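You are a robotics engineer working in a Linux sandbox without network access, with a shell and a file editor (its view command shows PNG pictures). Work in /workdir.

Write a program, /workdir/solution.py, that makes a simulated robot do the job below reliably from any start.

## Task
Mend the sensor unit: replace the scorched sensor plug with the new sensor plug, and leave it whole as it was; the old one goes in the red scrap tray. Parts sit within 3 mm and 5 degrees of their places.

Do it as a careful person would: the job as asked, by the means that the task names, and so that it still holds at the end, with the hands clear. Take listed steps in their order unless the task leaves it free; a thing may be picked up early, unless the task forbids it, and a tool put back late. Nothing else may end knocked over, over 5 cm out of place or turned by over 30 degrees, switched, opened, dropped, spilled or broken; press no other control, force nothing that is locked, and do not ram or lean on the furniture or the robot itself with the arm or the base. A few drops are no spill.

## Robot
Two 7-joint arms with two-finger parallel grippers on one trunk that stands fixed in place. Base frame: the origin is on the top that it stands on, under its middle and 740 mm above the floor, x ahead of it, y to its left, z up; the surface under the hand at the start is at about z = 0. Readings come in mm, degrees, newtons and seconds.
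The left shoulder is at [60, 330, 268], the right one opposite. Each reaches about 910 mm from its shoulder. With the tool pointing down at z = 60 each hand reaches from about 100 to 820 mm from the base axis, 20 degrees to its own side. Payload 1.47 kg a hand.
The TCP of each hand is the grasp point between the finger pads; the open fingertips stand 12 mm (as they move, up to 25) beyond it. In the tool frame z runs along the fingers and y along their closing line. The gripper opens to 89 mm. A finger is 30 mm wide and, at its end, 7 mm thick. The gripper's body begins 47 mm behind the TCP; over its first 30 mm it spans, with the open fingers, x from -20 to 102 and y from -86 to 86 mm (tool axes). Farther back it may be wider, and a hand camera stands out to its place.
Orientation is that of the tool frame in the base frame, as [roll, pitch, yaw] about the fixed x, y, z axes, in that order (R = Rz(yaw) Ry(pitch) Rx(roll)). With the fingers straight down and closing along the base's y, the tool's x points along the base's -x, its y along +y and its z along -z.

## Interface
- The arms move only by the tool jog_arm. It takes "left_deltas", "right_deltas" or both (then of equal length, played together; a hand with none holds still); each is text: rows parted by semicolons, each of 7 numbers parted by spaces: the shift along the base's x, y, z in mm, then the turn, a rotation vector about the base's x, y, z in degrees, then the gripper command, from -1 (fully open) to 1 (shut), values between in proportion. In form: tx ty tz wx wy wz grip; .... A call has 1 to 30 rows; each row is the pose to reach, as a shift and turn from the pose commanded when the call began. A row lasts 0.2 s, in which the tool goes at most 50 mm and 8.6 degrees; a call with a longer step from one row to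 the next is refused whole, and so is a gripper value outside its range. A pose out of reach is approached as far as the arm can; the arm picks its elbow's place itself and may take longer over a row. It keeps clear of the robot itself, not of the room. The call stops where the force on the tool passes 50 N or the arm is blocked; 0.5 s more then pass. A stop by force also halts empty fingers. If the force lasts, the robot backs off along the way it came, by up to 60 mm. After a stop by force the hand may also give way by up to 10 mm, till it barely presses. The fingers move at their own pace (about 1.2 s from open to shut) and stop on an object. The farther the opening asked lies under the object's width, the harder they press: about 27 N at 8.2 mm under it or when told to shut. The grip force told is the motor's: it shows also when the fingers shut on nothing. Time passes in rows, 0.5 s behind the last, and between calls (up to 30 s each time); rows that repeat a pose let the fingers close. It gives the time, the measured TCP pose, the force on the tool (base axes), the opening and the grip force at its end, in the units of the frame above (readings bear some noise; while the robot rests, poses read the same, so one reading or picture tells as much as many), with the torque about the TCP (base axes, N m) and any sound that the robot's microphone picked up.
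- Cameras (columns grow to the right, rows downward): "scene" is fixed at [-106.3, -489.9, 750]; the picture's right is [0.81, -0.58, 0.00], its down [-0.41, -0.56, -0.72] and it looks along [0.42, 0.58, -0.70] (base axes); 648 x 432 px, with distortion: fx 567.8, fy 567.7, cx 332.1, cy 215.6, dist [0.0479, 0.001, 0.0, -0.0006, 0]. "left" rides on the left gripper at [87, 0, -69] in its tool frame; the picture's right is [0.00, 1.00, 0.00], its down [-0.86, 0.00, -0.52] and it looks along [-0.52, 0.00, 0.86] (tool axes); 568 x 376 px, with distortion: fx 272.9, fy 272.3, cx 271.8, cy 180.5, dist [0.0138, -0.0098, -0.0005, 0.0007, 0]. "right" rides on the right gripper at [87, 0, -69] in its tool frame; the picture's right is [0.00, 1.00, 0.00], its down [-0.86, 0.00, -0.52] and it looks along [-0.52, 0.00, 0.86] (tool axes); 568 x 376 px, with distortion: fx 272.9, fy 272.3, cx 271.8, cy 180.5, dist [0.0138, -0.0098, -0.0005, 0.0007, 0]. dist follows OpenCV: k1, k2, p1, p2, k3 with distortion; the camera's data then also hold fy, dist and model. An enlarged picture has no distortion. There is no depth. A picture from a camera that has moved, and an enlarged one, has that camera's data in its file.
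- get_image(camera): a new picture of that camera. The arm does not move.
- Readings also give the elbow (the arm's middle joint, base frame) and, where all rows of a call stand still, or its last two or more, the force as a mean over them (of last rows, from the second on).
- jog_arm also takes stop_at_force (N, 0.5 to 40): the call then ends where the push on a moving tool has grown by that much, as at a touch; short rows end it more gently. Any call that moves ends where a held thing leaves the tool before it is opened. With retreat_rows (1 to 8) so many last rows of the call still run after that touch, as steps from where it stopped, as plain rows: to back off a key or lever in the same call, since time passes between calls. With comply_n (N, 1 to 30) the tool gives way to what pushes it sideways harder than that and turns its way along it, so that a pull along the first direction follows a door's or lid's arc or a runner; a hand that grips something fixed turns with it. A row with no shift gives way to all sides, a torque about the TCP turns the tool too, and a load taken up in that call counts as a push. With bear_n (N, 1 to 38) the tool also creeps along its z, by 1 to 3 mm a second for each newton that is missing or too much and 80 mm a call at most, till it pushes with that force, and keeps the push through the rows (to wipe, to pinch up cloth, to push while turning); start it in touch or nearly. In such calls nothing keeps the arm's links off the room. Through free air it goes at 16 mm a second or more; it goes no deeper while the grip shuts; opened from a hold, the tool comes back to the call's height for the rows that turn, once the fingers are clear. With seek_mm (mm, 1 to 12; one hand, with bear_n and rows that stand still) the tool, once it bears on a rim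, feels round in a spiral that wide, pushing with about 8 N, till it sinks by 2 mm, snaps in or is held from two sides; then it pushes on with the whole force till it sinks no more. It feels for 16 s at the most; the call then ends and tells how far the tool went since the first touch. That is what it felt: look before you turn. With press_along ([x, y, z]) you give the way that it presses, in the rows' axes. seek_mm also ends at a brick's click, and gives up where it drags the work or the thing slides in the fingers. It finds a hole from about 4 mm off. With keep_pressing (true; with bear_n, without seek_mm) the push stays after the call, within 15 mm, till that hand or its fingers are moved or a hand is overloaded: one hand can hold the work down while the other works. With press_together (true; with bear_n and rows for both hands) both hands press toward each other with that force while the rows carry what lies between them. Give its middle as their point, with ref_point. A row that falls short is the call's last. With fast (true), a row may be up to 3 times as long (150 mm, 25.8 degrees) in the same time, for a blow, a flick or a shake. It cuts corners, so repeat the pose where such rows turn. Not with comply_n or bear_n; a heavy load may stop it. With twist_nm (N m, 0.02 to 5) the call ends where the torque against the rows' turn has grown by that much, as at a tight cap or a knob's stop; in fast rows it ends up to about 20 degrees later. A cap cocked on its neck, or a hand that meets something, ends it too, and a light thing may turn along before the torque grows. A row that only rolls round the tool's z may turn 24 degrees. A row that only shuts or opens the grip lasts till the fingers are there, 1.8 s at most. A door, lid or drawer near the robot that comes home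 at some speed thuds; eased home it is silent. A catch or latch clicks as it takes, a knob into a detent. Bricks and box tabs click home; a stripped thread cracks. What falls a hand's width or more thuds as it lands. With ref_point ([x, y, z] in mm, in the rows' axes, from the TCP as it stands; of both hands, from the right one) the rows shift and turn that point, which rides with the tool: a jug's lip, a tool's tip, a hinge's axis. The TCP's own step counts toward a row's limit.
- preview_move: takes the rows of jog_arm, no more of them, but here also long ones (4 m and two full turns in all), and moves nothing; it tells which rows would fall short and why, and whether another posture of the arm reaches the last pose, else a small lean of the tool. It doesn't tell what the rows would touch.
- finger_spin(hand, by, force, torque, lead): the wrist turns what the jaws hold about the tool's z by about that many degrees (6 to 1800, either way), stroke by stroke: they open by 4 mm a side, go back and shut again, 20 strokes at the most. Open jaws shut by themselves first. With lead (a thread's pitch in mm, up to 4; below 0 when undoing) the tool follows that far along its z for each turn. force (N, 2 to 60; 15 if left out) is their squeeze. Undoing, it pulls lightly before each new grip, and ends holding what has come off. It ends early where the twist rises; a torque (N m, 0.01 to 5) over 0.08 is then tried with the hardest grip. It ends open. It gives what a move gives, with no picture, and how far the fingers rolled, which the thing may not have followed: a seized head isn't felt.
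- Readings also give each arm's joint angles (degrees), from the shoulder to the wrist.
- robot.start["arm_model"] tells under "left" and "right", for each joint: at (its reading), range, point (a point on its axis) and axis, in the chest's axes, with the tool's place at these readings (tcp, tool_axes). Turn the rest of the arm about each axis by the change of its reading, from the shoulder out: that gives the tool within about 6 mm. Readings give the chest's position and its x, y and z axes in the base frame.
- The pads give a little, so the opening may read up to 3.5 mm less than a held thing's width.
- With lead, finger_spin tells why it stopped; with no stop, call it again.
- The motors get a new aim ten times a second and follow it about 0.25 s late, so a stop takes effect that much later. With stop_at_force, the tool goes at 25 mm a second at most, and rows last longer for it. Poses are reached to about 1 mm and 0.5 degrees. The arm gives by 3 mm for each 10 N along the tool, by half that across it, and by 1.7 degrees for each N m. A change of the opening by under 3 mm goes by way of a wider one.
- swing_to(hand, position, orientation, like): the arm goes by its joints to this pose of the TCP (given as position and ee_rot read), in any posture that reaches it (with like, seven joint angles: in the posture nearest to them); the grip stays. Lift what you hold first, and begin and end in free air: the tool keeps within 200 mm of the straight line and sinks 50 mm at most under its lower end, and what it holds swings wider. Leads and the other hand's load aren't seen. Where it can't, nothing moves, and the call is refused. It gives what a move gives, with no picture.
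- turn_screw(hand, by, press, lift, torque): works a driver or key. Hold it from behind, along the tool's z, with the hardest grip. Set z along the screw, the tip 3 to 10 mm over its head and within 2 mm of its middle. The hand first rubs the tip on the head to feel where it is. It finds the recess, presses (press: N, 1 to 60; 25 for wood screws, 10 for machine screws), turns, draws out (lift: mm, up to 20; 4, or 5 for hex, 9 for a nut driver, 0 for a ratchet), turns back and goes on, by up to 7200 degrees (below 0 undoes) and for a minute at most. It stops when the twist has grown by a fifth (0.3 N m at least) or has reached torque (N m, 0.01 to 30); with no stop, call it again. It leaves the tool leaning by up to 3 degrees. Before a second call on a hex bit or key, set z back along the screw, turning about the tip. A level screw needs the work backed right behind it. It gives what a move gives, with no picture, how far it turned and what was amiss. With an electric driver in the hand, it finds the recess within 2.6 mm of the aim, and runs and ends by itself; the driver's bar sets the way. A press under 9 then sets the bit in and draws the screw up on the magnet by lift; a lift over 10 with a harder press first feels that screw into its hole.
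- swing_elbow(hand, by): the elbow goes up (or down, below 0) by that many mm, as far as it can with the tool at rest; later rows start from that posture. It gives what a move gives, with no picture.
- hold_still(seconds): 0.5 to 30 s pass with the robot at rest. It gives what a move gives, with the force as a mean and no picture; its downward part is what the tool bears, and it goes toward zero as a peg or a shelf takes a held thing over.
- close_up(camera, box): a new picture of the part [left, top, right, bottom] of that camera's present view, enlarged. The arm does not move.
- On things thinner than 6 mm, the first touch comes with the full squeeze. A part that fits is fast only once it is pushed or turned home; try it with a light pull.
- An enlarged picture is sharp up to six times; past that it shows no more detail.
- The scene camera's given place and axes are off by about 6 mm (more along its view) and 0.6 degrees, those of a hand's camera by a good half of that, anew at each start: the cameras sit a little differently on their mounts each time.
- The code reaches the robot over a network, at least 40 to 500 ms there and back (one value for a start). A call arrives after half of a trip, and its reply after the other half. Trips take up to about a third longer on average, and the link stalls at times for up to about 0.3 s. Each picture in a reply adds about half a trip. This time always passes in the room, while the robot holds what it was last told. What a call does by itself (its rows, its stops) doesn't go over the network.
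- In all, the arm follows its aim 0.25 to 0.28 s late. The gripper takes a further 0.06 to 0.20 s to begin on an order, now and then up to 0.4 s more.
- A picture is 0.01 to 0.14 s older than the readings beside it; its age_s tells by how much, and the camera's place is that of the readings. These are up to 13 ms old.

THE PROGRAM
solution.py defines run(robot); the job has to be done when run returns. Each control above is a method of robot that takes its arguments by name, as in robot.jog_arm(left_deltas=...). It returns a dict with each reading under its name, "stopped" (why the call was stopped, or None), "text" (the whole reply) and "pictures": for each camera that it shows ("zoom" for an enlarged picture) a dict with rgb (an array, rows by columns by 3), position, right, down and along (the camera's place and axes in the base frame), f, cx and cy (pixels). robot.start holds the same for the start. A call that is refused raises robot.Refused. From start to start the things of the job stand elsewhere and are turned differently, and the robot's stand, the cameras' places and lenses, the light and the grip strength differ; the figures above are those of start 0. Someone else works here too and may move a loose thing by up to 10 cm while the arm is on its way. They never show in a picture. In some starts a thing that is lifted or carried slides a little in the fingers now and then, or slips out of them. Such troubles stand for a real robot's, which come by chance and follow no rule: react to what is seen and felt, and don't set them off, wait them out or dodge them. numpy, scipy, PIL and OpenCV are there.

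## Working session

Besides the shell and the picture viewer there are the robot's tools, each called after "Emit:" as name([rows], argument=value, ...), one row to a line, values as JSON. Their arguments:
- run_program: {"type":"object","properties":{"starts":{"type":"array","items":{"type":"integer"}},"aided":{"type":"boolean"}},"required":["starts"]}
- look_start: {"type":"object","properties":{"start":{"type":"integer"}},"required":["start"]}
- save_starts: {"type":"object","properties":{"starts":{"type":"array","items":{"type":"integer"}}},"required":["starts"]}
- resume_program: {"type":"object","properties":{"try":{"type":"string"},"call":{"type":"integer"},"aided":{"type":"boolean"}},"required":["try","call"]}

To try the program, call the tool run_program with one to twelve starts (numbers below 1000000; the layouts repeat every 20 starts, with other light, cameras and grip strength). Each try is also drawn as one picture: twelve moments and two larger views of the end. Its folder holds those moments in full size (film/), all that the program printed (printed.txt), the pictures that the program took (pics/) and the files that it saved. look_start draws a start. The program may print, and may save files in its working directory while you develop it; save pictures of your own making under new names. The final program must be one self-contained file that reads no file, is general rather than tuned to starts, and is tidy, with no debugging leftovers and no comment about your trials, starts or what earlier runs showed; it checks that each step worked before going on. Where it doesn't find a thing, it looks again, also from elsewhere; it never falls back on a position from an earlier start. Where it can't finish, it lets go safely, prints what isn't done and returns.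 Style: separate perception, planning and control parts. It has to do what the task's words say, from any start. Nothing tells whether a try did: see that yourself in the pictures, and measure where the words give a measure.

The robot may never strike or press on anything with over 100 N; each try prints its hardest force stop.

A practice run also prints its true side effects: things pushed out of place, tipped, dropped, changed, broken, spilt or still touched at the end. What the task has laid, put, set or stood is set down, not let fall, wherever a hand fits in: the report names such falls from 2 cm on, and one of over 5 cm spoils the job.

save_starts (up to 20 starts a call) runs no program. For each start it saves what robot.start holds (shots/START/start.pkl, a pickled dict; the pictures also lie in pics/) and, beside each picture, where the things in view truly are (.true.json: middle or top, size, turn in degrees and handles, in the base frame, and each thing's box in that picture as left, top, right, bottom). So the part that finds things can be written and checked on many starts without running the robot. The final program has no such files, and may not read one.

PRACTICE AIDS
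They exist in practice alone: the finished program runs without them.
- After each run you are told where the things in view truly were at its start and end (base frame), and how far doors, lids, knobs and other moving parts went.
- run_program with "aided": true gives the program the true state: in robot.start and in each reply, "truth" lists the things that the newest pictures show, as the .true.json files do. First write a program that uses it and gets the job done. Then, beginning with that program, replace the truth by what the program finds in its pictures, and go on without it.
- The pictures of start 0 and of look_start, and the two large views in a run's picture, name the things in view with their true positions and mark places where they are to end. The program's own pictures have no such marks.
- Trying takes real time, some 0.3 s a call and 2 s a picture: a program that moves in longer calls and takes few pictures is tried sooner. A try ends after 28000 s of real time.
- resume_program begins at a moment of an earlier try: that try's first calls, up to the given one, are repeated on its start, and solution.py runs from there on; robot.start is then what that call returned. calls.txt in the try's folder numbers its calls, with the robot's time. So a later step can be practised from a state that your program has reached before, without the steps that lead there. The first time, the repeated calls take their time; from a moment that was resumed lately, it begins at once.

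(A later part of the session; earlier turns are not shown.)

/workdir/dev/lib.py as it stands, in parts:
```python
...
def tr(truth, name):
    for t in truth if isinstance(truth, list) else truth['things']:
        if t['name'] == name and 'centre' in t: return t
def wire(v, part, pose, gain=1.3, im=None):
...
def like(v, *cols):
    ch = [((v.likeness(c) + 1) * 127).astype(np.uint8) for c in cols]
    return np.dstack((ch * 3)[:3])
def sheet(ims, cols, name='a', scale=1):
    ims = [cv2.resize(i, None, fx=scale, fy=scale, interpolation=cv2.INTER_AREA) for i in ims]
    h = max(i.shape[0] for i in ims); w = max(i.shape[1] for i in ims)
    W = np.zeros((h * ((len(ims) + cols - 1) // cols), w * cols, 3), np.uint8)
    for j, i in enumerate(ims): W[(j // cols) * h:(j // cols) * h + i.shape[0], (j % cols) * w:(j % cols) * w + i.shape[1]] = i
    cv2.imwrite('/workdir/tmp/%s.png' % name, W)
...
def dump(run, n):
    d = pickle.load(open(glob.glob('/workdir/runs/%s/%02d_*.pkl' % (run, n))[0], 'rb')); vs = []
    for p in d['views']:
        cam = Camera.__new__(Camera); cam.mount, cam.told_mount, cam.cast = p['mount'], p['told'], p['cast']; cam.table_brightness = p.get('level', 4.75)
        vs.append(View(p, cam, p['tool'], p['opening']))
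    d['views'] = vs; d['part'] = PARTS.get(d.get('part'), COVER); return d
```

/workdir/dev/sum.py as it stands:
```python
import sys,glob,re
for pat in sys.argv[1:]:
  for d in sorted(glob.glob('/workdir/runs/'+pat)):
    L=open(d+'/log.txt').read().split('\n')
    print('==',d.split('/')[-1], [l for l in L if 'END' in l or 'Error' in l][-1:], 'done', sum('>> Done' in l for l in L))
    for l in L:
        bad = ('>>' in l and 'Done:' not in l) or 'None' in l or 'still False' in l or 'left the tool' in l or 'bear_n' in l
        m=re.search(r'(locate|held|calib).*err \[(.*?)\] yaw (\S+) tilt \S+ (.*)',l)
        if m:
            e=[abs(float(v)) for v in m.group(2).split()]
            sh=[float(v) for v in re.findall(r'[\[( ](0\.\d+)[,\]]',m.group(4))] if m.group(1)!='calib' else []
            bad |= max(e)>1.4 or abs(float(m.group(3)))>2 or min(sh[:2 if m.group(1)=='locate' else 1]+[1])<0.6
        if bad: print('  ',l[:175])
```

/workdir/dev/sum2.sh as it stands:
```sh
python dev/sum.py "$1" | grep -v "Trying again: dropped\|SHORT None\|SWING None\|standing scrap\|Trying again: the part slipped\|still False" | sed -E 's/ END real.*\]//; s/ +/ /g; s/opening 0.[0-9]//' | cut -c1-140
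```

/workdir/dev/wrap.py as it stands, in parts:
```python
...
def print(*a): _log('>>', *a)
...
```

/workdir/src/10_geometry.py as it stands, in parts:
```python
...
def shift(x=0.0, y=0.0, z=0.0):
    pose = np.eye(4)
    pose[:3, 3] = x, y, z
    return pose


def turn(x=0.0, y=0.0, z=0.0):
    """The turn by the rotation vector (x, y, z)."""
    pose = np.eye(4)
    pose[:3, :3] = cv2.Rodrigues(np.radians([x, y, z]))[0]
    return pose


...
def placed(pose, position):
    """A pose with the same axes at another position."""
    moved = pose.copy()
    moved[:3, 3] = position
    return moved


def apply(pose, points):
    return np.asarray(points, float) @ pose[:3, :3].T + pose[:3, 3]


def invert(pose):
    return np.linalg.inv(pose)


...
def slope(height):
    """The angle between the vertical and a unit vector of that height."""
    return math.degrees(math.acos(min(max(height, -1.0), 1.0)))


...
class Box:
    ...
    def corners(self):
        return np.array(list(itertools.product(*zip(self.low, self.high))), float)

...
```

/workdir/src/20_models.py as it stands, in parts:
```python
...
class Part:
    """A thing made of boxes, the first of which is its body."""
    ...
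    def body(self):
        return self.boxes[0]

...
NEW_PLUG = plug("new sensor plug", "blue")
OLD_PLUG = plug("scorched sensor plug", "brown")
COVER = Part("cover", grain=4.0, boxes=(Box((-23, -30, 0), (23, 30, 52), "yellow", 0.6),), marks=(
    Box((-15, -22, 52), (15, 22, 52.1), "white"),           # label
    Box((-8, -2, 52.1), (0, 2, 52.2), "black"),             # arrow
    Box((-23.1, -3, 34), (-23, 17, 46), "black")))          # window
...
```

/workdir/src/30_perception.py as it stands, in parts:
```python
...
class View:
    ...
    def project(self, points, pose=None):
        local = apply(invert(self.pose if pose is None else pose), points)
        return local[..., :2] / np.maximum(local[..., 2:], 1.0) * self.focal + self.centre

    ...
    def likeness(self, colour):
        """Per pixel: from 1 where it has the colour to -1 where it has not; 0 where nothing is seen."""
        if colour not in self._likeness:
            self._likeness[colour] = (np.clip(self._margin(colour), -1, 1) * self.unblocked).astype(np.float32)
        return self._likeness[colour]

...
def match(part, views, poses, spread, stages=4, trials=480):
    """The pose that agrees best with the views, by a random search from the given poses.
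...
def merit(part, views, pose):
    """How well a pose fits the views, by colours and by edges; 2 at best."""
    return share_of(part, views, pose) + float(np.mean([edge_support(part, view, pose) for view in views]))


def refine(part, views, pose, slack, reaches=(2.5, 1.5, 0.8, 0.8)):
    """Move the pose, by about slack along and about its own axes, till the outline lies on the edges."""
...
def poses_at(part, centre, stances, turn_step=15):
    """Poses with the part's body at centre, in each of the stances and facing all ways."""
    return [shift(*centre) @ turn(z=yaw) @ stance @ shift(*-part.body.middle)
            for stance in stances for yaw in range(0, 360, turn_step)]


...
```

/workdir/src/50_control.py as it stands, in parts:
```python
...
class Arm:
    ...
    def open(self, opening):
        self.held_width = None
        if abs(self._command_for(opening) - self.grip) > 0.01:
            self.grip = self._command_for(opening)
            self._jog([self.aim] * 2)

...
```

Emit:
run_program(starts=[0,2,4,6,8,11,16,18], aided=true)

```text
start 0: the program ran to its end; ended at 562 s after 355 calls; force stops 0; side effects: none; picture: runs/028_start0/film.png
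truly, at the start (base frame, mm): new sensor plug middle [350.0, 173.0, 19.0], turned -55.0 degrees; unit cover middle [205.0, -40.0, 58.0], turned -90.0 degrees; sensor unit leaflet middle [450.0, -81.0, 133.0], turned -96.0 degrees; red scrap tray middle [215.0, -240.0, 15.0], turned -90.0 degrees; sensor board middle [267.0, -423.0, 17.0], turned -91.0 degrees; sensor board middle [267.0, -497.0, 17.0], turned -87.0 degrees; board rest middle [225.0, -460.0, 6.0], turned -90.0 degrees
truly, at the end (base frame, mm): unit cover middle [205.0, -40.0, 58.0], turned -90.0 degrees; scorched sensor plug middle [214.0, -244.0, 23.0], turned -1.0 degrees; red scrap tray top [215.0, -241.0, 3.0], turned -90.0 degrees; sensor unit leaflet middle [450.0, -81.0, 133.0], turned -96.0 degrees; red scrap tray middle [215.0, -241.0, 15.0], turned -90.0 degrees; sensor board middle [267.0, -497.0, 17.0], turned -87.0 degrees; sensor board middle [183.0, -497.0, 17.0], turned -93.0 degrees; board carrier middle [200.0, -720.0, 31.0], turned -90.0 degrees; clamp bar middle [320.0, -720.0, 17.0], turned -90.0 degrees; board rest middle [225.0, -460.0, 6.0], turned -90.0 degrees; bar rest middle [320.0, -720.0, 6.0], turned -90.0 degrees; sensor board middle [267.0, -423.0, 17.0], turned -91.0 degrees; carrier leaflet middle [504.0, -720.0, 133.0], turned -90.0 degrees; sensor board middle [183.0, -423.0, 17.0], turned -88.0 degrees

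start 2: the program ran to its end; ended at 405 s after 282 calls; force stops 0; side effects: none; picture: runs/028_start2/film.png
truly, at the start (base frame, mm): new sensor plug middle [326.0, 189.0, 19.0], turned 38.0 degrees; unit cover middle [255.0, 10.0, 58.0], turned -90.0 degrees; red scrap tray top [265.0, -190.0, 3.0], turned -90.0 degrees; sensor unit leaflet middle [516.0, 17.0, 133.0], turned -88.0 degrees; red scrap tray middle [265.0, -190.0, 15.0], turned -90.0 degrees; sensor board middle [317.0, -373.0, 17.0], turned -91.0 degrees; sensor board middle [233.0, -373.0, 17.0], turned -88.0 degrees; board rest middle [275.0, -410.0, 6.0], turned -90.0 degrees; sensor board middle [317.0, -447.0, 17.0], turned -87.0 degrees
truly, at the end (base frame, mm): unit cover middle [255.0, 10.0, 58.0], turned -90.0 degrees; scorched sensor plug middle [273.0, -195.0, 11.0], turned -119.0 degrees; red scrap tray top [265.0, -190.0, 3.0], turned -90.0 degrees; sensor unit leaflet middle [516.0, 17.0, 133.0], turned -88.0 degrees; red scrap tray middle [265.0, -190.0, 15.0], turned -90.0 degrees; board carrier middle [250.0, -670.0, 31.0], turned -90.0 degrees; clamp bar middle [370.0, -670.0, 17.0], turned -90.0 degrees; sensor board middle [233.0, -447.0, 17.0], turned -93.0 degrees; bar rest middle [370.0, -670.0, 6.0], turned -90.0 degrees; sensor board middle [317.0, -447.0, 17.0], turned -87.0 degrees; board rest middle [275.0, -410.0, 6.0], turned -90.0 degrees; carrier leaflet middle [554.0, -670.0, 133.0], turned -90.0 degrees; sensor board middle [233.0, -373.0, 17.0], turned -88.0 degrees; sensor board middle [317.0, -373.0, 17.0], turned -91.0 degrees

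start 4: the program ran to its end; ended at 625 s after 245 calls; force stops 0; side effects: none; picture: runs/028_start4/film.png
truly, at the start (base frame, mm): new sensor plug middle [220.0, 33.0, 19.0], turned 156.0 degrees; unit cover middle [305.0, 60.0, 58.0], turned -90.0 degrees; red scrap tray top [315.0, -140.0, 3.0], turned -90.0 degrees; red scrap tray middle [315.0, -140.0, 15.0], turned -90.0 degrees; sensor board middle [367.0, -323.0, 17.0], turned -91.0 degrees; sensor unit leaflet middle [557.0, 183.0, 133.0], turned -83.0 degrees; sensor board middle [283.0, -323.0, 17.0], turned -88.0 degrees; board rest middle [325.0, -360.0, 6.0], turned -90.0 degrees; sensor board middle [367.0, -397.0, 17.0], turned -87.0 degrees; sensor board middle [283.0, -397.0, 17.0], turned -93.0 degrees
truly, at the end (base frame, mm): new sensor plug middle [220.0, 33.0, 19.0], turned 156.0 degrees; unit cover middle [300.0, 240.0, 26.0], turned -60.0 degrees; scorched sensor plug middle [280.0, -67.0, 19.0], turned 42.0 degrees; red scrap tray top [315.0, -140.0, 3.0], turned -90.0 degrees; red scrap tray middle [315.0, -140.0, 15.0], turned -90.0 degrees; sensor board middle [283.0, -323.0, 17.0], turned -88.0 degrees; sensor board middle [367.0, -323.0, 17.0], turned -91.0 degrees; board rest middle [325.0, -360.0, 6.0], turned -90.0 degrees; sensor board middle [283.0, -397.0, 17.0], turned -93.0 degrees; sensor board middle [367.0, -397.0, 17.0], turned -87.0 degrees; board carrier middle [300.0, -620.0, 31.0], turned -90.0 degrees; sensor unit leaflet middle [557.0, 183.0, 133.0], turned -83.0 degrees; clamp bar middle [420.0, -620.0, 17.0], turned -90.0 degrees; bar rest middle [420.0, -620.0, 6.0], turned -90.0 degrees

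start 6: the program ran to its end; ended at 632 s after 342 calls; force stops 0; side effects: none; picture: runs/028_start6/film.png
truly, at the start (base frame, mm): new sensor plug middle [412.0, 32.0, 19.0], turned -119.0 degrees; unit cover middle [255.0, -40.0, 58.0], turned -90.0 degrees; red scrap tray top [265.0, -240.0, 3.0], turned -90.0 degrees; sensor unit leaflet middle [546.0, 51.0, 133.0], turned -89.0 degrees; red scrap tray middle [265.0, -240.0, 15.0], turned -90.0 degrees; sensor board middle [317.0, -423.0, 17.0], turned -91.0 degrees; board rest middle [275.0, -460.0, 6.0], turned -90.0 degrees; sensor board middle [317.0, -497.0, 17.0], turned -87.0 degrees
truly, at the end (base frame, mm): new sensor plug middle [254.0, -40.0, 59.0], turned -90.0 degrees; unit cover middle [255.0, -40.0, 58.0], turned -90.0 degrees; scorched sensor plug middle [254.0, -241.0, 9.0], turned -85.0 degrees; red scrap tray top [265.0, -240.0, 3.0], turned -90.0 degrees; sensor unit leaflet middle [546.0, 51.0, 133.0], turned -89.0 degrees; red scrap tray middle [265.0, -240.0, 15.0], turned -90.0 degrees; sensor board middle [233.0, -497.0, 17.0], turned -93.0 degrees; sensor board middle [317.0, -497.0, 17.0], turned -87.0 degrees; board carrier middle [250.0, -720.0, 31.0], turned -90.0 degrees; clamp bar middle [370.0, -720.0, 17.0], turned -90.0 degrees; board rest middle [275.0, -460.0, 6.0], turned -90.0 degrees; sensor board middle [233.0, -423.0, 17.0], turned -88.0 degrees; sensor board middle [317.0, -423.0, 17.0], turned -91.0 degrees; bar rest middle [370.0, -720.0, 6.0], turned -90.0 degrees; carrier leaflet middle [554.0, -720.0, 133.0], turned -90.0 degrees

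start 8: the program ran to its end; ended at 434 s after 287 calls; force stops 0; side effects: none; picture: runs/028_start8/film.png
truly, at the start (base frame, mm): new sensor plug middle [190.0, 126.0, 19.0], turned -136.0 degrees; unit cover middle [255.0, 10.0, 58.0], turned -90.0 degrees; red scrap tray top [265.0, -190.0, 3.0], turned -90.0 degrees; sensor unit leaflet middle [544.0, -103.0, 133.0], turned -98.0 degrees; red scrap tray middle [265.0, -190.0, 15.0], turned -90.0 degrees; sensor board middle [317.0, -373.0, 17.0], turned -91.0 degrees; sensor board middle [317.0, -447.0, 17.0], turned -87.0 degrees; board rest middle [275.0, -410.0, 6.0], turned -90.0 degrees
truly, at the end (base frame, mm): unit cover middle [255.0, 10.0, 58.0], turned -90.0 degrees; scorched sensor plug middle [273.0, -196.0, 16.0], turned 149.0 degrees; red scrap tray top [265.0, -190.0, 3.0], turned -90.0 degrees; red scrap tray middle [265.0, -190.0, 15.0], turned -90.0 degrees; sensor unit leaflet middle [544.0, -103.0, 133.0], turned -98.0 degrees; board carrier middle [250.0, -670.0, 31.0], turned -90.0 degrees; clamp bar middle [370.0, -670.0, 17.0], turned -90.0 degrees; sensor board middle [233.0, -447.0, 17.0], turned -93.0 degrees; bar rest middle [370.0, -670.0, 6.0], turned -90.0 degrees; sensor board middle [317.0, -447.0, 17.0], turned -87.0 degrees; board rest middle [275.0, -410.0, 6.0], turned -90.0 degrees; carrier leaflet middle [554.0, -670.0, 133.0], turned -90.0 degrees; sensor board middle [233.0, -373.0, 17.0], turned -88.0 degrees; sensor board middle [317.0, -373.0, 17.0], turned -91.0 degrees

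start 11: the program ran to its end; ended at 282 s after 175 calls; force stops 0; side effects: none; picture: runs/028_start11/film.png
truly, at the start (base frame, mm): new sensor plug middle [221.0, 137.0, 19.0], turned 123.0 degrees; unit cover middle [305.0, 60.0, 58.0], turned -90.0 degrees; red scrap tray top [315.0, -140.0, 3.0], turned -90.0 degrees; red scrap tray middle [315.0, -140.0, 15.0], turned -90.0 degrees; sensor unit leaflet middle [569.0, 151.0, 133.0], turned -91.0 degrees; sensor board middle [367.0, -323.0, 17.0], turned -91.0 degrees; sensor board middle [283.0, -323.0, 17.0], turned -88.0 degrees; board rest middle [325.0, -360.0, 6.0], turned -90.0 degrees; sensor board middle [367.0, -397.0, 17.0], turned -87.0 degrees
truly, at the end (base frame, mm): unit cover middle [305.0, 60.0, 58.0], turned -90.0 degrees; scorched sensor plug middle [311.0, -142.0, 23.0], turned -91.0 degrees; red scrap tray top [315.0, -140.0, 3.0], turned -90.0 degrees; sensor unit leaflet middle [569.0, 151.0, 133.0], turned -91.0 degrees; red scrap tray middle [315.0, -140.0, 15.0], turned -90.0 degrees; board carrier middle [300.0, -620.0, 31.0], turned -90.0 degrees; clamp bar middle [420.0, -620.0, 17.0], turned -90.0 degrees; bar rest middle [420.0, -620.0, 6.0], turned -90.0 degrees; sensor board middle [283.0, -397.0, 17.0], turned -93.0 degrees; sensor board middle [367.0, -397.0, 17.0], turned -87.0 degrees

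start 16: the program ran to its end; ended at 804 s after 474 calls; force stops 0; side effects: none; picture: runs/028_start16/film.png
truly, at the start (base frame, mm): new sensor plug middle [217.0, 218.0, 19.0], turned 169.0 degrees; unit cover middle [205.0, -40.0, 58.0], turned -90.0 degrees; red scrap tray top [215.0, -240.0, 3.0], turned -90.0 degrees; sensor unit leaflet middle [420.0, -115.0, 133.0], turned -82.0 degrees; red scrap tray middle [215.0, -240.0, 15.0], turned -90.0 degrees; sensor board middle [267.0, -423.0, 17.0], turned -91.0 degrees; sensor board middle [183.0, -423.0, 17.0], turned -88.0 degrees; sensor board middle [267.0, -497.0, 17.0], turned -87.0 degrees; board rest middle [225.0, -460.0, 6.0], turned -90.0 degrees
truly, at the end (base frame, mm): unit cover middle [380.0, 239.0, 26.0], turned -82.0 degrees; scorched sensor plug middle [204.0, -129.0, 12.0], turned 89.0 degrees; red scrap tray top [215.0, -240.0, 3.0], turned -90.0 degrees; red scrap tray middle [215.0, -240.0, 15.0], turned -90.0 degrees; sensor unit leaflet middle [420.0, -115.0, 133.0], turned -82.0 degrees; sensor board middle [183.0, -423.0, 17.0], turned -88.0 degrees; sensor board middle [267.0, -423.0, 17.0], turned -91.0 degrees; sensor board middle [267.0, -497.0, 17.0], turned -87.0 degrees; sensor board middle [183.0, -497.0, 17.0], turned -93.0 degrees; board carrier middle [200.0, -720.0, 31.0], turned -90.0 degrees; clamp bar middle [320.0, -720.0, 17.0], turned -90.0 degrees; board rest middle [225.0, -460.0, 6.0], turned -90.0 degrees; bar rest middle [320.0, -720.0, 6.0], turned -90.0 degrees; carrier leaflet middle [504.0, -720.0, 133.0], turned -90.0 degrees

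start 18: the program ran to its end; ended at 648 s after 325 calls; force stops 0; side effects: none; picture: runs/028_start18/film.png
truly, at the start (base frame, mm): new sensor plug middle [409.0, -73.0, 19.0], turned 128.0 degrees; unit cover middle [305.0, -40.0, 58.0], turned -90.0 degrees; red scrap tray top [315.0, -240.0, 3.0], turned -90.0 degrees; board carrier middle [300.0, -720.0, 31.0], turned -90.0 degrees; sensor unit leaflet middle [580.0, -13.0, 133.0], turned -101.0 degrees; clamp bar middle [420.0, -720.0, 17.0], turned -90.0 degrees; sensor board middle [283.0, -497.0, 17.0], turned -93.0 degrees; bar rest middle [420.0, -720.0, 6.0], turned -90.0 degrees; sensor board middle [367.0, -497.0, 17.0], turned -87.0 degrees; board rest middle [325.0, -460.0, 6.0], turned -90.0 degrees; sensor board middle [283.0, -423.0, 17.0], turned -88.0 degrees; sensor board middle [367.0, -423.0, 17.0], turned -91.0 degrees; carrier leaflet middle [604.0, -720.0, 133.0], turned -90.0 degrees; red scrap tray middle [315.0, -240.0, 15.0], turned -90.0 degrees
truly, at the end (base frame, mm): unit cover middle [305.0, -40.0, 58.0], turned -90.0 degrees; scorched sensor plug middle [311.0, -240.0, 23.0], turned -132.0 degrees; red scrap tray top [315.0, -240.0, 3.0], turned -90.0 degrees; sensor unit leaflet middle [580.0, -13.0, 133.0], turned -101.0 degrees; red scrap tray middle [315.0, -240.0, 15.0], turned -90.0 degrees; sensor board middle [283.0, -497.0, 17.0], turned -93.0 degrees; board carrier middle [300.0, -720.0, 31.0], turned -90.0 degrees; sensor board middle [367.0, -497.0, 17.0], turned -87.0 degrees; sensor board middle [283.0, -423.0, 17.0], turned -88.0 degrees; board rest middle [325.0, -460.0, 6.0], turned -90.0 degrees; clamp bar middle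 [420.0, -720.0, 17.0], turned -90.0 degrees; sensor board middle [367.0, -423.0, 17.0], turned -91.0 degrees; bar rest middle [420.0, -720.0, 6.0], turned -90.0 degrees
```

```bash
cd /workdir && sh dev/sum2.sh '028_*'
```

```text
== 028_start0 [' 562.0 #355 done 4
 132.4 #91 DROP None 24.1 [ 211. -132. 100.] rel unit [ 6. -92.] 
 173.2 #121 >> Trying again: the fingers met something on their way to the scorched sensor plug.
 213.5 #143 >> Trying again: the fingers met something on their way to the scorched sensor plug.
 323.7 #206 DROP None 12.0 [364. 193. 58.] rel unit [159. 233.] opening 4.0
 377.6 #238 DROP None 24.2 [241. 12. 95.] rel unit [36. 53.] 
 394.3 #257 locate new sens [279.3 30.8 12.3] hd 80.5 lean 90.0 | err [-0.7 -0.2 0.3] yaw 102 tilt 90 [0.84, 0.8] 2.1s 27
== 028_start11 [' 282.1 #175 done 4
== 028_start16 [' 804.1 #474 done 1
 157.7 #91 DROP None 24.2 [207. -65. 99.] rel unit [ 2. -25.] 
 178.2 #110 locate scorched None [ 208. -119. 20.] 4.6s 8
 206.0 #128 locate scorched None [ 208. -119. 18.] 2.6s 9
 233.0 #148 locate scorched [ 207.1 -129.5 12.5] hd -64.9 lean 90.0 | err [ 0.1 -1.5 0.5] yaw 115 tilt 131 [0.68, 0.68] 12.7s 10
 260.7 #159 >> Trying again: the fingers met something on their way to the scorched sensor plug.
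 272.9 #170 locate scorched [ 206.1 -127.7 8.7] hd -64.9 lean 90.0 | err [ 0.1 0.3 -3.3] yaw 115 tilt 131 [0.79, 0.75] 4.9s 14
 294.9 #183 locate scorched [ 206.7 -128.9 11.5] hd -64.9 lean 90.0 | err [ 0.7 -0.9 -0.5] yaw 115 tilt 131 [0.68, 0.67] 7.8s 15
 321.5 #194 >> Trying again: the fingers met something on their way to the scorched sensor plug.
 335.1 #205 locate scorched None [ 207. -119. 18.] 6.2s 19
 354.1 #217 locate scorched [ 208.6 -129.3 15.5] hd 64.3 lean 103.4 | err [ 2.6 -1.3 3.5] yaw -116 tilt 131 [0.8, 0.64] 3.8s 20
 382.5 #230 >> Trying again: the fingers did not close on the scorched sensor plug.
 395.8 #241 locate scorched [ 204.2 -129.5 12.4] hd 80.3 lean 90.0 | err [-0.8 -1.5 0.4] yaw -100 tilt 131 [0.76, 0.8] 3.6s 24
 411.0 #248 >> Trying again: the fingers met something on their way to the scorched sensor plug.
 424.7 #260 locate scorched [ 205.9 -129.3 16.9] hd 80.3 lean 90.0 | err [ 1.9 -1.3 4.9] yaw -100 tilt 131 [0.72, 0.8] 4.3s 27
 450.9 #271 >> Trying again: the fingers met something on their way to the scorched sensor plug.
 462.8 #282 locate scorched None [ 206. -119. 20.] 5.6s 31
 483.4 #294 locate scorched None [ 206. -121. 20.] 3.1s 32
 499.9 #306 locate scorched [ 204.3 -128.3 15.1] hd 80.3 lean 90.0 | err [ 0.3 -0.3 3.1] yaw -100 tilt 131 [0.78, 0.8] 3.8s 33
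 528.3 #318 >> Trying again: the fingers met something on their way to the scorched sensor plug.
 540.5 #329 locate scorched [ 218.5 -121. 23.3] hd -0.6 lean 99.1 | err [14.5 7. 11.3] yaw 179 tilt 131 [0.88, 0.78] 4.0s 37
 564.4 #341 >> Trying again: the fingers did not close on the scorched sensor plug.
 578.6 #353 locate scorched [ 203. -124.4 16.7] hd -136.4 lean 67.3 | err [-1. 4.6 4.7] yaw 45 tilt 132 [0.8, 0.76] 3.7s 41
 586.7 #358 >> Trying again: there is no way to grip the scorched sensor plug.
 626.5 #369 locate scorched None [ 209. -120. 12.] 3.3s 44
 643.8 #381 locate scorched None [ 205. -122. 21.] 3.9s 45
 661.2 #393 locate scorched [ 215.3 -117.2 23. ] hd 15.8 lean 96.4 | err [11.3 11.8 11. ] yaw -163 tilt 132 [0.87, 0.84] 3.6s 46
 678.7 #400 >> Trying again: the scorched sensor plug is no longer where it was.
 691.5 #411 locate scorched None [ 206. -120. 19.] 3.3s 49
 719.5 #429 locate scorched None [ 205. -122. 21.] 3.9s 50
 736.9 #441 locate scorched [ 218.1 -117.5 36.4] hd 9.8 lean 55.4 | err [14.1 11.5 24.4] yaw -169 tilt 132 [0.75, 0.78] 3.2s 51
 760.7 #451 >> Trying again: the scorched sensor plug is no longer where it was.
 799.0 #470 >> Trying again: the arm fell short of its aim.
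 799.0 #470 >> Stopped: too many setbacks. Not done: put the scorched plug in the scrap tray; fit the new plug; put the cover back.
 804.1 #474 >> The hand could not be drawn clear: the arm fell short of its aim.
== 028_start18 [' 647.5 #325 done 4
 157.7 #91 DROP None 23.8 [ 311. -158. 98.] rel unit [ 6. -118.] 
 171.9 #103 locate scorched [ 331.3 -163.8 15.3] hd -171.5 lean 27.6 | err [-8.7 3.2 8.3] yaw -145 tilt 90 [0.87, 0.81] 3.7s 8
 200.9 #120 >> Trying again: there is no way to grip the scorched sensor plug.
 258.9 #136 >> Trying again: there is no way to grip the scorched sensor plug.
 359.2 #166 DROP None 14.0 [ 331. -157. 62.] rel unit [ 27. -117.] 
 400.4 #191 DROP None 12.0 [ 318. -151. 76.] rel unit [ 13. -111.] 
 413.6 #202 locate scorched None [ 316. -155. 8.] 3.6s 22
== 028_start2 [' 404.9 #282 done 4
 137.2 #91 DROP None 24.2 [256. -21. 99.] rel unit [ 1. -31.] 
 184.1 #128 DROP None 24.0 [294. -64. 97.] rel unit [ 39. -74.] 
 234.3 #166 DROP None 23.8 [281. -98. 68.] rel unit [ 26. -109.] 
 389.1 #269 jog_arm {'bear_n': 15.0, 'seek_mm': 3.0} [254.6, 10.1, 79.0] w 59.8 F [-0.2, -0.5, 0.0] ['the left tool went since the first tou
== 028_start4 [' 624.6 #245 done 1
 137.8 #90 DROP None 24.0 [309. -20. 100.] rel unit [ 4. -80.] 
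 186.2 #127 DROP None 23.9 [284. -66. 101.] rel unit [ -21. -126.] 
 198.5 #139 >> Trying again: there is no way to grip the scorched sensor plug.
 241.3 #151 >> Trying again: there is no way to grip the scorched sensor plug.
 286.1 #163 >> Trying again: there is no way to grip the scorched sensor plug.
 330.3 #175 >> Trying again: there is no way to grip the scorched sensor plug.
 373.7 #187 >> Trying again: there is no way to grip the scorched sensor plug.
 417.3 #199 >> Trying again: there is no way to grip the scorched sensor plug.
 460.1 #210 >> Trying again: there is no way to grip the scorched sensor plug.
 502.9 #221 >> Trying again: there is no way to grip the scorched sensor plug.
 546.3 #232 >> Trying again: there is no way to grip the scorched sensor plug.
 589.0 #243 >> Trying again: there is no way to grip the scorched sensor plug.
 589.0 #243 >> Stopped: too many setbacks. Not done: put the scorched plug in the scrap tray; fit the new plug; put the cover back.
== 028_start6 [' 631.9 #342 done 4
 136.1 #91 DROP None 24.1 [ 257. -127. 96.] rel unit [ 2. -87.] 
 194.9 #130 DROP None 24.2 [ 276. -163. 98.] rel unit [ 21. -123.] 
 212.5 #150 >> Trying again: there is no way to grip the scorched sensor plug.
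 258.0 #163 >> Trying again: there is no way to grip the scorched sensor plug.
 301.9 #176 >> Trying again: there is no way to grip the scorched sensor plug.
 341.5 #189 >> Trying again: there is no way to grip the scorched sensor plug.
 381.1 #201 >> Trying again: there is no way to grip the scorched sensor plug.
 418.1 #211 locate scorched [ 225.9 -159.1 4.5] hd -26.4 lean 100.0 | err [-0.1 -0.1 -0.5] yaw -0 tilt 100 [0.57, 0.92] 2.4s 22
 475.3 #237 locate scorched [ 254.6 -240.7 6.1] hd 4.9 lean 99.9 | err [ 0.6 0.3 -2.9] yaw -0 tilt 100 [0.75, 0.87] 4.1s 26
 487.7 #246 locate new sens [412.5 32.1 19. ] hd -29.2 lean 0.0 | err [0.5 0.1 0. ] yaw -0 tilt 0 [0.98, 0.55] 4.1s 28
 515.3 #259 DROP None 11.9 [360. 18. 60.] rel unit [105. 58.] opening 3.8
== 028_start8 [' 433.5 #287 done 4
 139.3 #92 DROP None 24.0 [255. 3. 98.] rel unit [ 0. -7.] opening 10.3
 149.2 #98 DROP None 10.3 [334. -46. 71.] rel unit [ 79. -56.] 
 191.8 #129 DROP None 23.9 [313. -92. 98.] rel unit [ 58. -103.] 
 209.9 #148 locate scorched [ 308. -118.5 24.7] hd 43.1 lean 40.1 | err [-11. 5.5 16.7] yaw -161 tilt 118 [0.61, 0.74] 5.0s 12
 229.9 #158 >> Trying again: the scorched sensor plug is no longer where it was.
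 243.3 #169 locate scorched None [ 314. -112. 15.] 9.0s 16
 314.8 #211 locate scorched [ 271.9 -195.6 16.3] hd 104.4 lean 90.0 | err [-1.1 0.4 0.3] yaw -135 tilt 90 [0.65, 0.57] 4.4s 22
```

```bash
cd /workdir && grep -n "locate scorched\|standing scrap\|preview" runs/028_start4/log.txt | cut -c1-150 | sed -n '1,12p'; grep "locate scorched\|standing scrap" runs/028_start6/log.txt | cut -c1-130 | sed -n '6,10p'; cat > dev/t17.py <<'EOF'
exec(open('/workdir/dev/lib.py').read())
ims=[]
for run,n in (('028_start16',8),('028_start16',10),('028_start16',37),('028_start18',8)):
    d=dump(run,n)
    for v in d['views']:
        c=v.project(d['point']).astype(int); x,y=np.clip(c-(110,90),0,v.size-(220,180))
        ims+= [cv2.resize(i[y:y+180,x:x+220],None,fx=1.5,fy=1.5) for i in (wire(v,OLD_PLUG,None,1.7),wire(v,OLD_PLUG,d['pose'],1,like(v,'brown','ribbon','black')))]
sheet(ims,4,scale=0.9)
EOF
python dev/t17.py
```

```text
3:  23.6 #19 standing scrap tr [ 314.8 -139.1   15. ] hd -179.9 lean 0.0 | err [-0.2  0.9  0. ] yaw -180 tilt 0 [0.88, 0.99, 1.0] False
13: 113.3 #77 locate scorched [303.8  60.2  58.9] hd -0.2 lean 0.0 | err [-0.2  0.2 -0.1] yaw -0 tilt 0 [0.97, 0.97] 7.0s 6
19: 155.9 #109 locate scorched [275.8 -44.6  19.7] hd 142.1 lean 0.0 | err [-0.2  0.4  0.7] yaw -1 tilt 0 [0.83, 0.91] 4.5s 8
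20: 155.9 #110 standing scrap tr [ 312.1 -135.7   15. ] hd 180.0 lean 0.0 | err [-2.9  4.3  0. ] yaw -180 tilt 0 [0.97] 9
21: 162.8 #114 standing scrap tr [ 314.  -138.9   15. ] hd 0.1 lean 0.0 | err [-1.   1.1  0. ] yaw 0 tilt 0 [1.0] 10
26: 198.5 #138 locate scorched [280.  -66.7  18.5] hd 131.9 lean 0.0 | err [ 0.   0.3 -0.5] yaw -0 tilt 0 [0.87, 0.89] 2.5s 12
27: 198.5 #139 standing scrap tr [ 317.2 -136.5   15. ] hd 0.3 lean 0.0 | err [2.2 3.5 0. ] yaw 0 tilt 0 [0.99] 13
29: 241.3 #150 locate scorched [280.4 -66.6  19.2] hd 131.9 lean 0.0 | err [0.4 0.4 0.2] yaw -0 tilt 0 [0.86, 0.93] 7.3s 14
30: 241.3 #151 standing scrap tr [ 315.8 -136.3   15. ] hd 1.3 lean 0.0 | err [0.8 3.7 0. ] yaw 1 tilt 0 [0.97] 15
32: 286.1 #162 locate scorched [280.4 -66.2  19.5] hd 132.2 lean 0.0 | err [0.4 0.8 0.5] yaw 0 tilt 0 [0.88, 0.91] 3.3s 16
33: 286.1 #163 standing scrap tr [ 316.5 -136.6   15. ] hd -179.6 lean 0.0 | err [1.5 3.4 0. ] yaw -180 tilt 0 [0.98] 17
35: 330.3 #174 locate scorched [280.4 -66.5  19.2] hd 132.0 lean 0.0 | err [0.4 0.5 0.2] yaw 0 tilt 0 [0.86, 0.9] 2.9s 18
 212.5 #149 locate scorched [ 225.9 -158.9    4.1] hd -26.7 lean 100.0 | err [-0.1  0.1 -0.9] yaw -1 tilt 100 [0.91, 0.92] 9.2s 12
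 212.5 #150 standing scrap tr [ 268.  -237.2   15. ] hd -0.3 lean 0.0 | err [3.  2.8 0. ] yaw -0 tilt 0 [0.94] 13
 258.0 #162 locate scorched [ 226.1 -158.7    4.8] hd -26.7 lean 100.0 | err [ 0.1  0.3 -0.2] yaw -1 tilt 100 [0.92, 0.92] 5.2s 14
 258.0 #163 standing scrap tr [ 267.8 -237.1   15. ] hd -0.1 lean 0.0 | err [2.8 2.9 0. ] yaw -0 tilt 0 [0.96] 15
 301.9 #175 locate scorched [ 226.  -158.7    4.8] hd -26.6 lean 100.0 | err [-0.   0.3 -0.2] yaw -1 tilt 100 [0.87, 0.92] 2.9s 16
```

View /workdir/tmp/a.png

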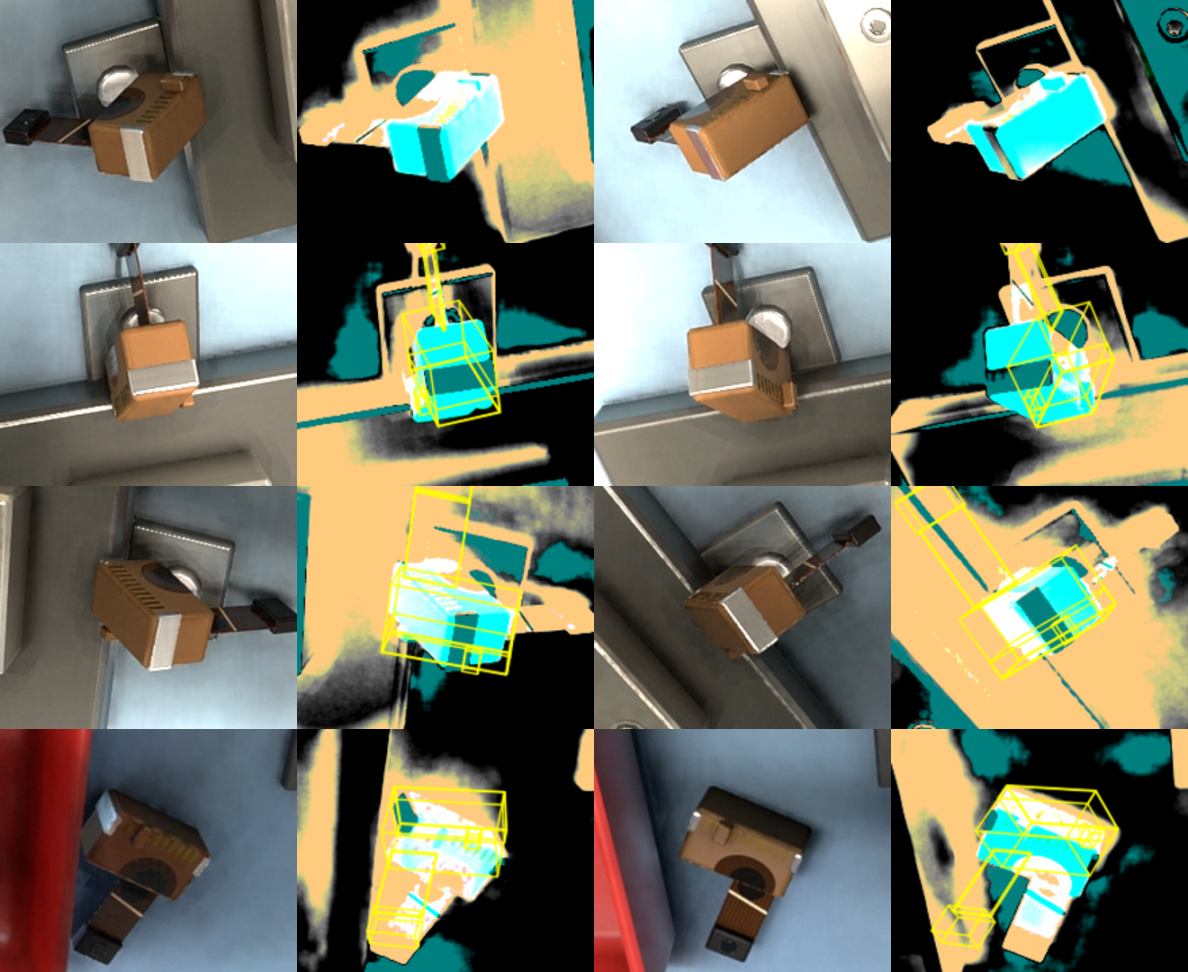

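```bash
cd /workdir && nproc && cat > dev/t21.py <<'EOF'
exec(open('/workdir/dev/lib.py').read())
from multiprocessing import Pool
def coverage(part, view, pose):
    outline_ = np.zeros(view.rgb.shape[:2], np.uint8)
    for box in part.boxes + part.marks:
        cv2.fillConvexPoly(outline_, cv2.convexHull(np.round(view.project(apply(pose, box.corners))).astype(np.int32)), 1)
    labels, _ = ndimage.label(view.likeness(part.body.colour) > 0.5)
    touched = np.isin(labels, np.unique(labels[(outline_ > 0) & (labels > 0)]))
    return (touched & (outline_ > 0)).sum() / max(touched.sum(), 1)
def hyps(part, views, point):
    steps = [part.grain] * 3
    groups=[poses_at(part, point, [st]) for st in part.stances]
    anyhow=[shift(*point) @ placed(np.block([[r,np.zeros((3,1))],[np.zeros((1,3)),1]]),(0,0,0)) @ shift(*-part.body.middle) for r in Rotation.random(1500,random_state=0).as_matrix()]
    groups+= [anyhow[i::5] for i in range(5)]
    out=[]
    for g in groups:
        p,_=match(part, views, g, np.array(steps + [10, 10, 10]), stages=4, trials=240)
        p=refine(part, views, p, np.array([3, 3, 3, 8, 8, 8]))
        out.append(p)
    return out
def job(a):
    d=dump(*a); part=d['part']; t=tr(d['truth'],part.name); t0=time.time()
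    H=hyps(part,d['views'],d['point'])
    rows=[]
    for p in H:
        c=apply(part.corners.mean(0)*0+0 if 0 else p, part.corners); mid=(c.min(0)+c.max(0))/2
        rows.append((round(merit(part,d['views'],p),2),round(float(np.mean([coverage(part,v,p) for v in d['views']])),2),round(slope(p[2,2])-t['tilt']),round(float(np.linalg.norm(apply(p,(-1,0,19))-t['centre'])),1)))
    return a,round(time.time()-t0,1),rows
cases=[('028_start16',n) for n in (8,9,10,14,19,20,24,31,37,41,46,51)]+[('028_start18',8),('028_start18',22),('028_start8',12),('028_start8',16)]
with Pool(4) as p:
    for a,dt,rows in p.map(job,cases):
        b=max(rows); c=max(rows,key=lambda r:r[0]+2*r[1]); good=[(i,r[:2]) for i,r in enumerate(rows) if abs(r[2])<10 and r[3]<4]
        print(a[0][-2:],a[1],dt,'merit',b,'cover',c,'good',good[:3],len(good))
EOF
OMP_NUM_THREADS=1 python dev/t21.py
```

```text
2
16 8 24.1 merit (1.63, 1.0, -1, 0.4) cover (1.63, 1.0, -1, 0.4) good [(5, (1.62, 1.0)), (7, (1.63, 1.0)), (8, (1.62, 1.0))] 4
16 9 26.4 merit (1.05, 0.91, -60, 22.7) cover (1.05, 0.91, -60, 22.7) good [] 0
16 10 26.2 merit (1.68, 1.0, 0, 0.5) cover (1.68, 1.0, 0, 0.5) good [(5, (1.68, 1.0)), (7, (1.68, 1.0)), (8, (1.19, 0.93))] 3
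16 14 28.0 merit (1.14, 0.94, -57, 13.2) cover (1.14, 0.94, -57, 13.2) good [] 0
16 19 25.6 merit (1.15, 0.95, -43, 18.9) cover (1.15, 0.95, -43, 18.9) good [] 0
16 20 25.5 merit (1.67, 0.99, 0, 0.3) cover (1.67, 0.99, 0, 0.3) good [(6, (1.23, 0.93)), (7, (1.67, 0.99))] 2
16 24 26.1 merit (1.25, 0.87, -66, 5.5) cover (1.25, 0.87, -66, 5.5) good [] 0
16 31 25.2 merit (1.42, 0.96, -1, 2.1) cover (1.42, 0.96, -1, 2.1) good [(4, (1.42, 0.96))] 1
16 37 30.0 merit (1.25, 0.99, -38, 20.0) cover (1.25, 0.99, -38, 20.0) good [] 0
16 41 28.3 merit (1.58, 1.0, 0, 0.8) cover (1.58, 1.0, 0, 0.8) good [(7, (1.58, 1.0))] 1
16 46 28.0 merit (1.09, 0.91, -35, 19.9) cover (1.08, 0.92, -66, 19.5) good [] 0
16 51 30.6 merit (1.09, 0.94, -64, 6.7) cover (1.09, 0.94, -64, 6.7) good [] 0
18 8 25.8 merit (1.68, 1.0, 0, 0.4) cover (1.68, 1.0, 0, 0.4) good [(2, (1.68, 1.0))] 1
18 22 25.3 merit (1.04, 0.99, 40, 10.1) cover (1.04, 0.99, 40, 10.1) good [] 0
t8 12 23.8 merit (1.31, 1.0, 0, 0.7) cover (1.31, 1.0, 0, 0.7) good [(3, (1.31, 1.0))] 1
t8 16 23.8 merit (1.25, 0.95, -21, 5.4) cover (1.25, 0.95, -21, 5.4) good [] 0
```

```bash
cd /workdir && python - <<'EOF'
s=open('dev/t21.py').read()
a=s.index('def hyps'); b=s.index('def job')
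s=s[:a]+'''BARE={p:Part(p.name,p.boxes[:1],p.grain) for p in (OLD_PLUG,NEW_PLUG,COVER)}
def hyps(part, views, point):
    steps = [part.grain] * 3
    seeds=poses_at(part, point, [turn(x=a)@turn(y=b) for a in (0,30,60,90) for b in (0,45,90,135)])
    p,_=match(BARE[part], views, seeds, np.array(steps + [10, 10, 10]), stages=5)
    p=refine(BARE[part], views, p, np.array([3, 3, 3, 8, 8, 8]))
    m=shift(*part.body.middle)
    return [refine(part, views, p@m@turn(y=a)@turn(z=b)@invert(m), np.array([3, 3, 3, 8, 8, 8])) for a in (0,90,180,270) for b in (0,180)]
'''+s[b:].replace('Pool(4)','Pool(2)').replace("'cover',c,","")
open('dev/t21.py','w').write(s)
EOF
OMP_NUM_THREADS=1 python dev/t21.py
```

```text
16 8 7.3 merit (1.63, 1.0, -1, 0.4) good [(4, (1.63, 1.0)), (5, (1.42, 0.98))] 2
16 9 6.8 merit (1.07, 0.97, -20, 19.2) good [] 0
16 10 7.1 merit (1.68, 1.0, 0, 0.5) good [(2, (1.68, 1.0))] 1
16 14 6.4 merit (1.15, 0.94, -34, 16.6) good [] 0
16 19 6.6 merit (1.08, 0.86, 24, 12.5) good [] 0
16 20 6.3 merit (1.67, 0.99, 0, 0.3) good [(2, (1.67, 0.99)), (3, (1.19, 0.93))] 2
16 24 6.4 merit (1.62, 1.0, 0, 0.4) good [(4, (1.62, 1.0)), (5, (1.31, 0.95))] 2
16 31 6.2 merit (1.55, 1.0, 0, 0.9) good [(4, (1.55, 1.0)), (5, (1.35, 0.96))] 2
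16 37 6.7 merit (1.21, 0.97, -59, 5.4) good [] 0
16 41 6.0 merit (1.58, 1.0, 0, 0.9) good [(4, (1.58, 1.0)), (5, (1.15, 0.96))] 2
16 46 7.6 merit (1.07, 0.98, -61, 18.6) good [] 0
16 51 6.8 merit (0.93, 0.88, 41, 13.0) good [] 0
18 8 5.1 merit (1.68, 1.0, 0, 0.4) good [(0, (1.68, 1.0)), (1, (1.09, 0.81))] 2
18 22 5.9 merit (1.54, 1.0, 0, 0.5) good [(0, (1.04, 0.99)), (1, (1.54, 1.0))] 2
t8 12 5.4 merit (1.31, 1.0, 0, 0.7) good [(4, (1.31, 1.0)), (5, (1.03, 1.0))] 2
t8 16 4.9 merit (1.62, 1.0, 0, 1.3) good [(4, (1.62, 1.0)), (5, (1.58, 0.99))] 2
```

```bash
cd /workdir && cat > dev/t22.py <<'EOF'
exec(open('/workdir/dev/lib.py').read())
from multiprocessing import Pool
NAMES={COVER:'unit cover',NEW_PLUG:'new sensor plug',OLD_PLUG:'scorched sensor plug'}
def job(f):
    run=f.split('/')[-2]; n=int(f.split('/')[-1].split('_')[0])
    d=dump(run,n); p=d['pose']; part=d['part']
    if p is None or d['views'][0].camera.table_brightness==4.75: return None
    t=d['truth'] and tr(d['truth'],NAMES[part])
    c=apply(p,(0,0,26) if part is COVER else (-1,0,19))
    ok=True if not t else (np.linalg.norm(c-t['centre'])<3.5 and abs(slope(p[2,2])-t['tilt'])<10)
    return part.name[:3],'seat' if c[2]>50 else 'loose',ok,round(merit(part,d['views'],p),2),run[:3]+run[9:]+':'+str(n)
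with Pool(2) as p: R=[r for r in p.map(job,sorted(glob.glob('/workdir/runs/02[4-8]*/*_locate.pkl'))) if r]
for k in sorted({r[:3] for r in R}):
    v=sorted(r[3] for r in R if r[:3]==k); print(k,len(v),v[:7],'median',v[len(v)//2],'max',v[-1])
EOF
OMP_NUM_THREADS=1 python dev/t22.py | sed 's/np.True_/ok/; s/np.False_/WRONG/'
```

```text
('cov', 'loose', True) 112 [1.55, 1.59, 1.61, 1.61, 1.62, 1.63, 1.64] median 1.79 max 1.94
('cov', 'seat', True) 77 [1.57, 1.61, 1.64, 1.65, 1.66, 1.67, 1.67] median 1.77 max 1.91
('new', 'loose', True) 65 [1.39, 1.44, 1.49, 1.55, 1.55, 1.58, 1.59] median 1.76 max 1.84
('new', 'seat', True) 38 [1.53, 1.54, 1.55, 1.56, 1.58, 1.61, 1.61] median 1.71 max 1.84
('sco', 'loose', False) 13 [1.0, 1.03, 1.03, 1.04, 1.06, 1.06, 1.08] median 1.08 max 1.13
('sco', 'loose', True) 73 [1.22, 1.24, 1.25, 1.27, 1.29, 1.29, 1.31] median 1.53 max 1.79
('sco', 'seat', True) 40 [1.42, 1.44, 1.46, 1.47, 1.47, 1.48, 1.49] median 1.54 max 1.64
```

```bash
cd /workdir && tail -12 runs/028_start16/log.txt | cut -c1-260; tail -8 runs/028_start16/calls.txt | cut -c1-200; grep -c "fell short" runs/02[5-8]*/log.txt | grep -v ":0"
```

```text
 774.3 #463 standing scrap tr [ 217.1 -235.2   15. ] hd -0.3 lean 0.0 | err [ 2.1  4.8 -0. ] yaw -0 tilt 0 [0.9] 56
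 774.3 #464    preview: left hand would fall short: row 7 (row 7: the arm is stretched; short by 3.0 mm and 63.0 degrees; another post
 796.6 #468    jog_arm {} [206.5, -150.7, 243.4] w 32.3 F [-0.5, -0.3, -0.6] ['left hand out of reach, approached as far as the arm can: row 25 (row 25: joint 7 at its e']
 796.6 #468 SHORT None [ 2.3  2.5 62.3] [-0.5 -0.   1.9] True
 799.0 #470 SHORT None [-0.5  0.1  0.2] [ 0.1 -0.1 -0.1] False
 799.0 #470 >> Trying again: the arm fell short of its aim.
 799.0 #470 >> Stopped: too many setbacks. Not done: put the scorched plug in the scrap tray; fit the new plug; put the cover back.
 801.6 #472    jog_arm {} [206.5, -150.4, 252.8] w 48.3 F [0.5, 0.1, 0.1] ['left hand out of reach, approached as far as the arm can: row 1 (row 1: joint 7 at its end']
 801.6 #472 SHORT None [  0.5   0.2 -10.8] [-0.2  0.3  0.4] True
 804.1 #474 SHORT None [-0.3  0.   0.1] [-0.  -0.1 -0.2] False
 804.1 #474 >> The hand could not be drawn clear: the arm fell short of its aim.
 804.1 #474 END real 1038s previews 94 j3 -12.4 142.4 j7 -175.7 135.0
467 790.7 s jog_arm
468 796.6 s jog_arm
469 797.8 s hold_still
470 799.0 s hold_still
471 800.6 s jog_arm
472 801.6 s jog_arm
473 802.9 s hold_still
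474 804.1 s hold_still
runs/028_start16/log.txt:2
```

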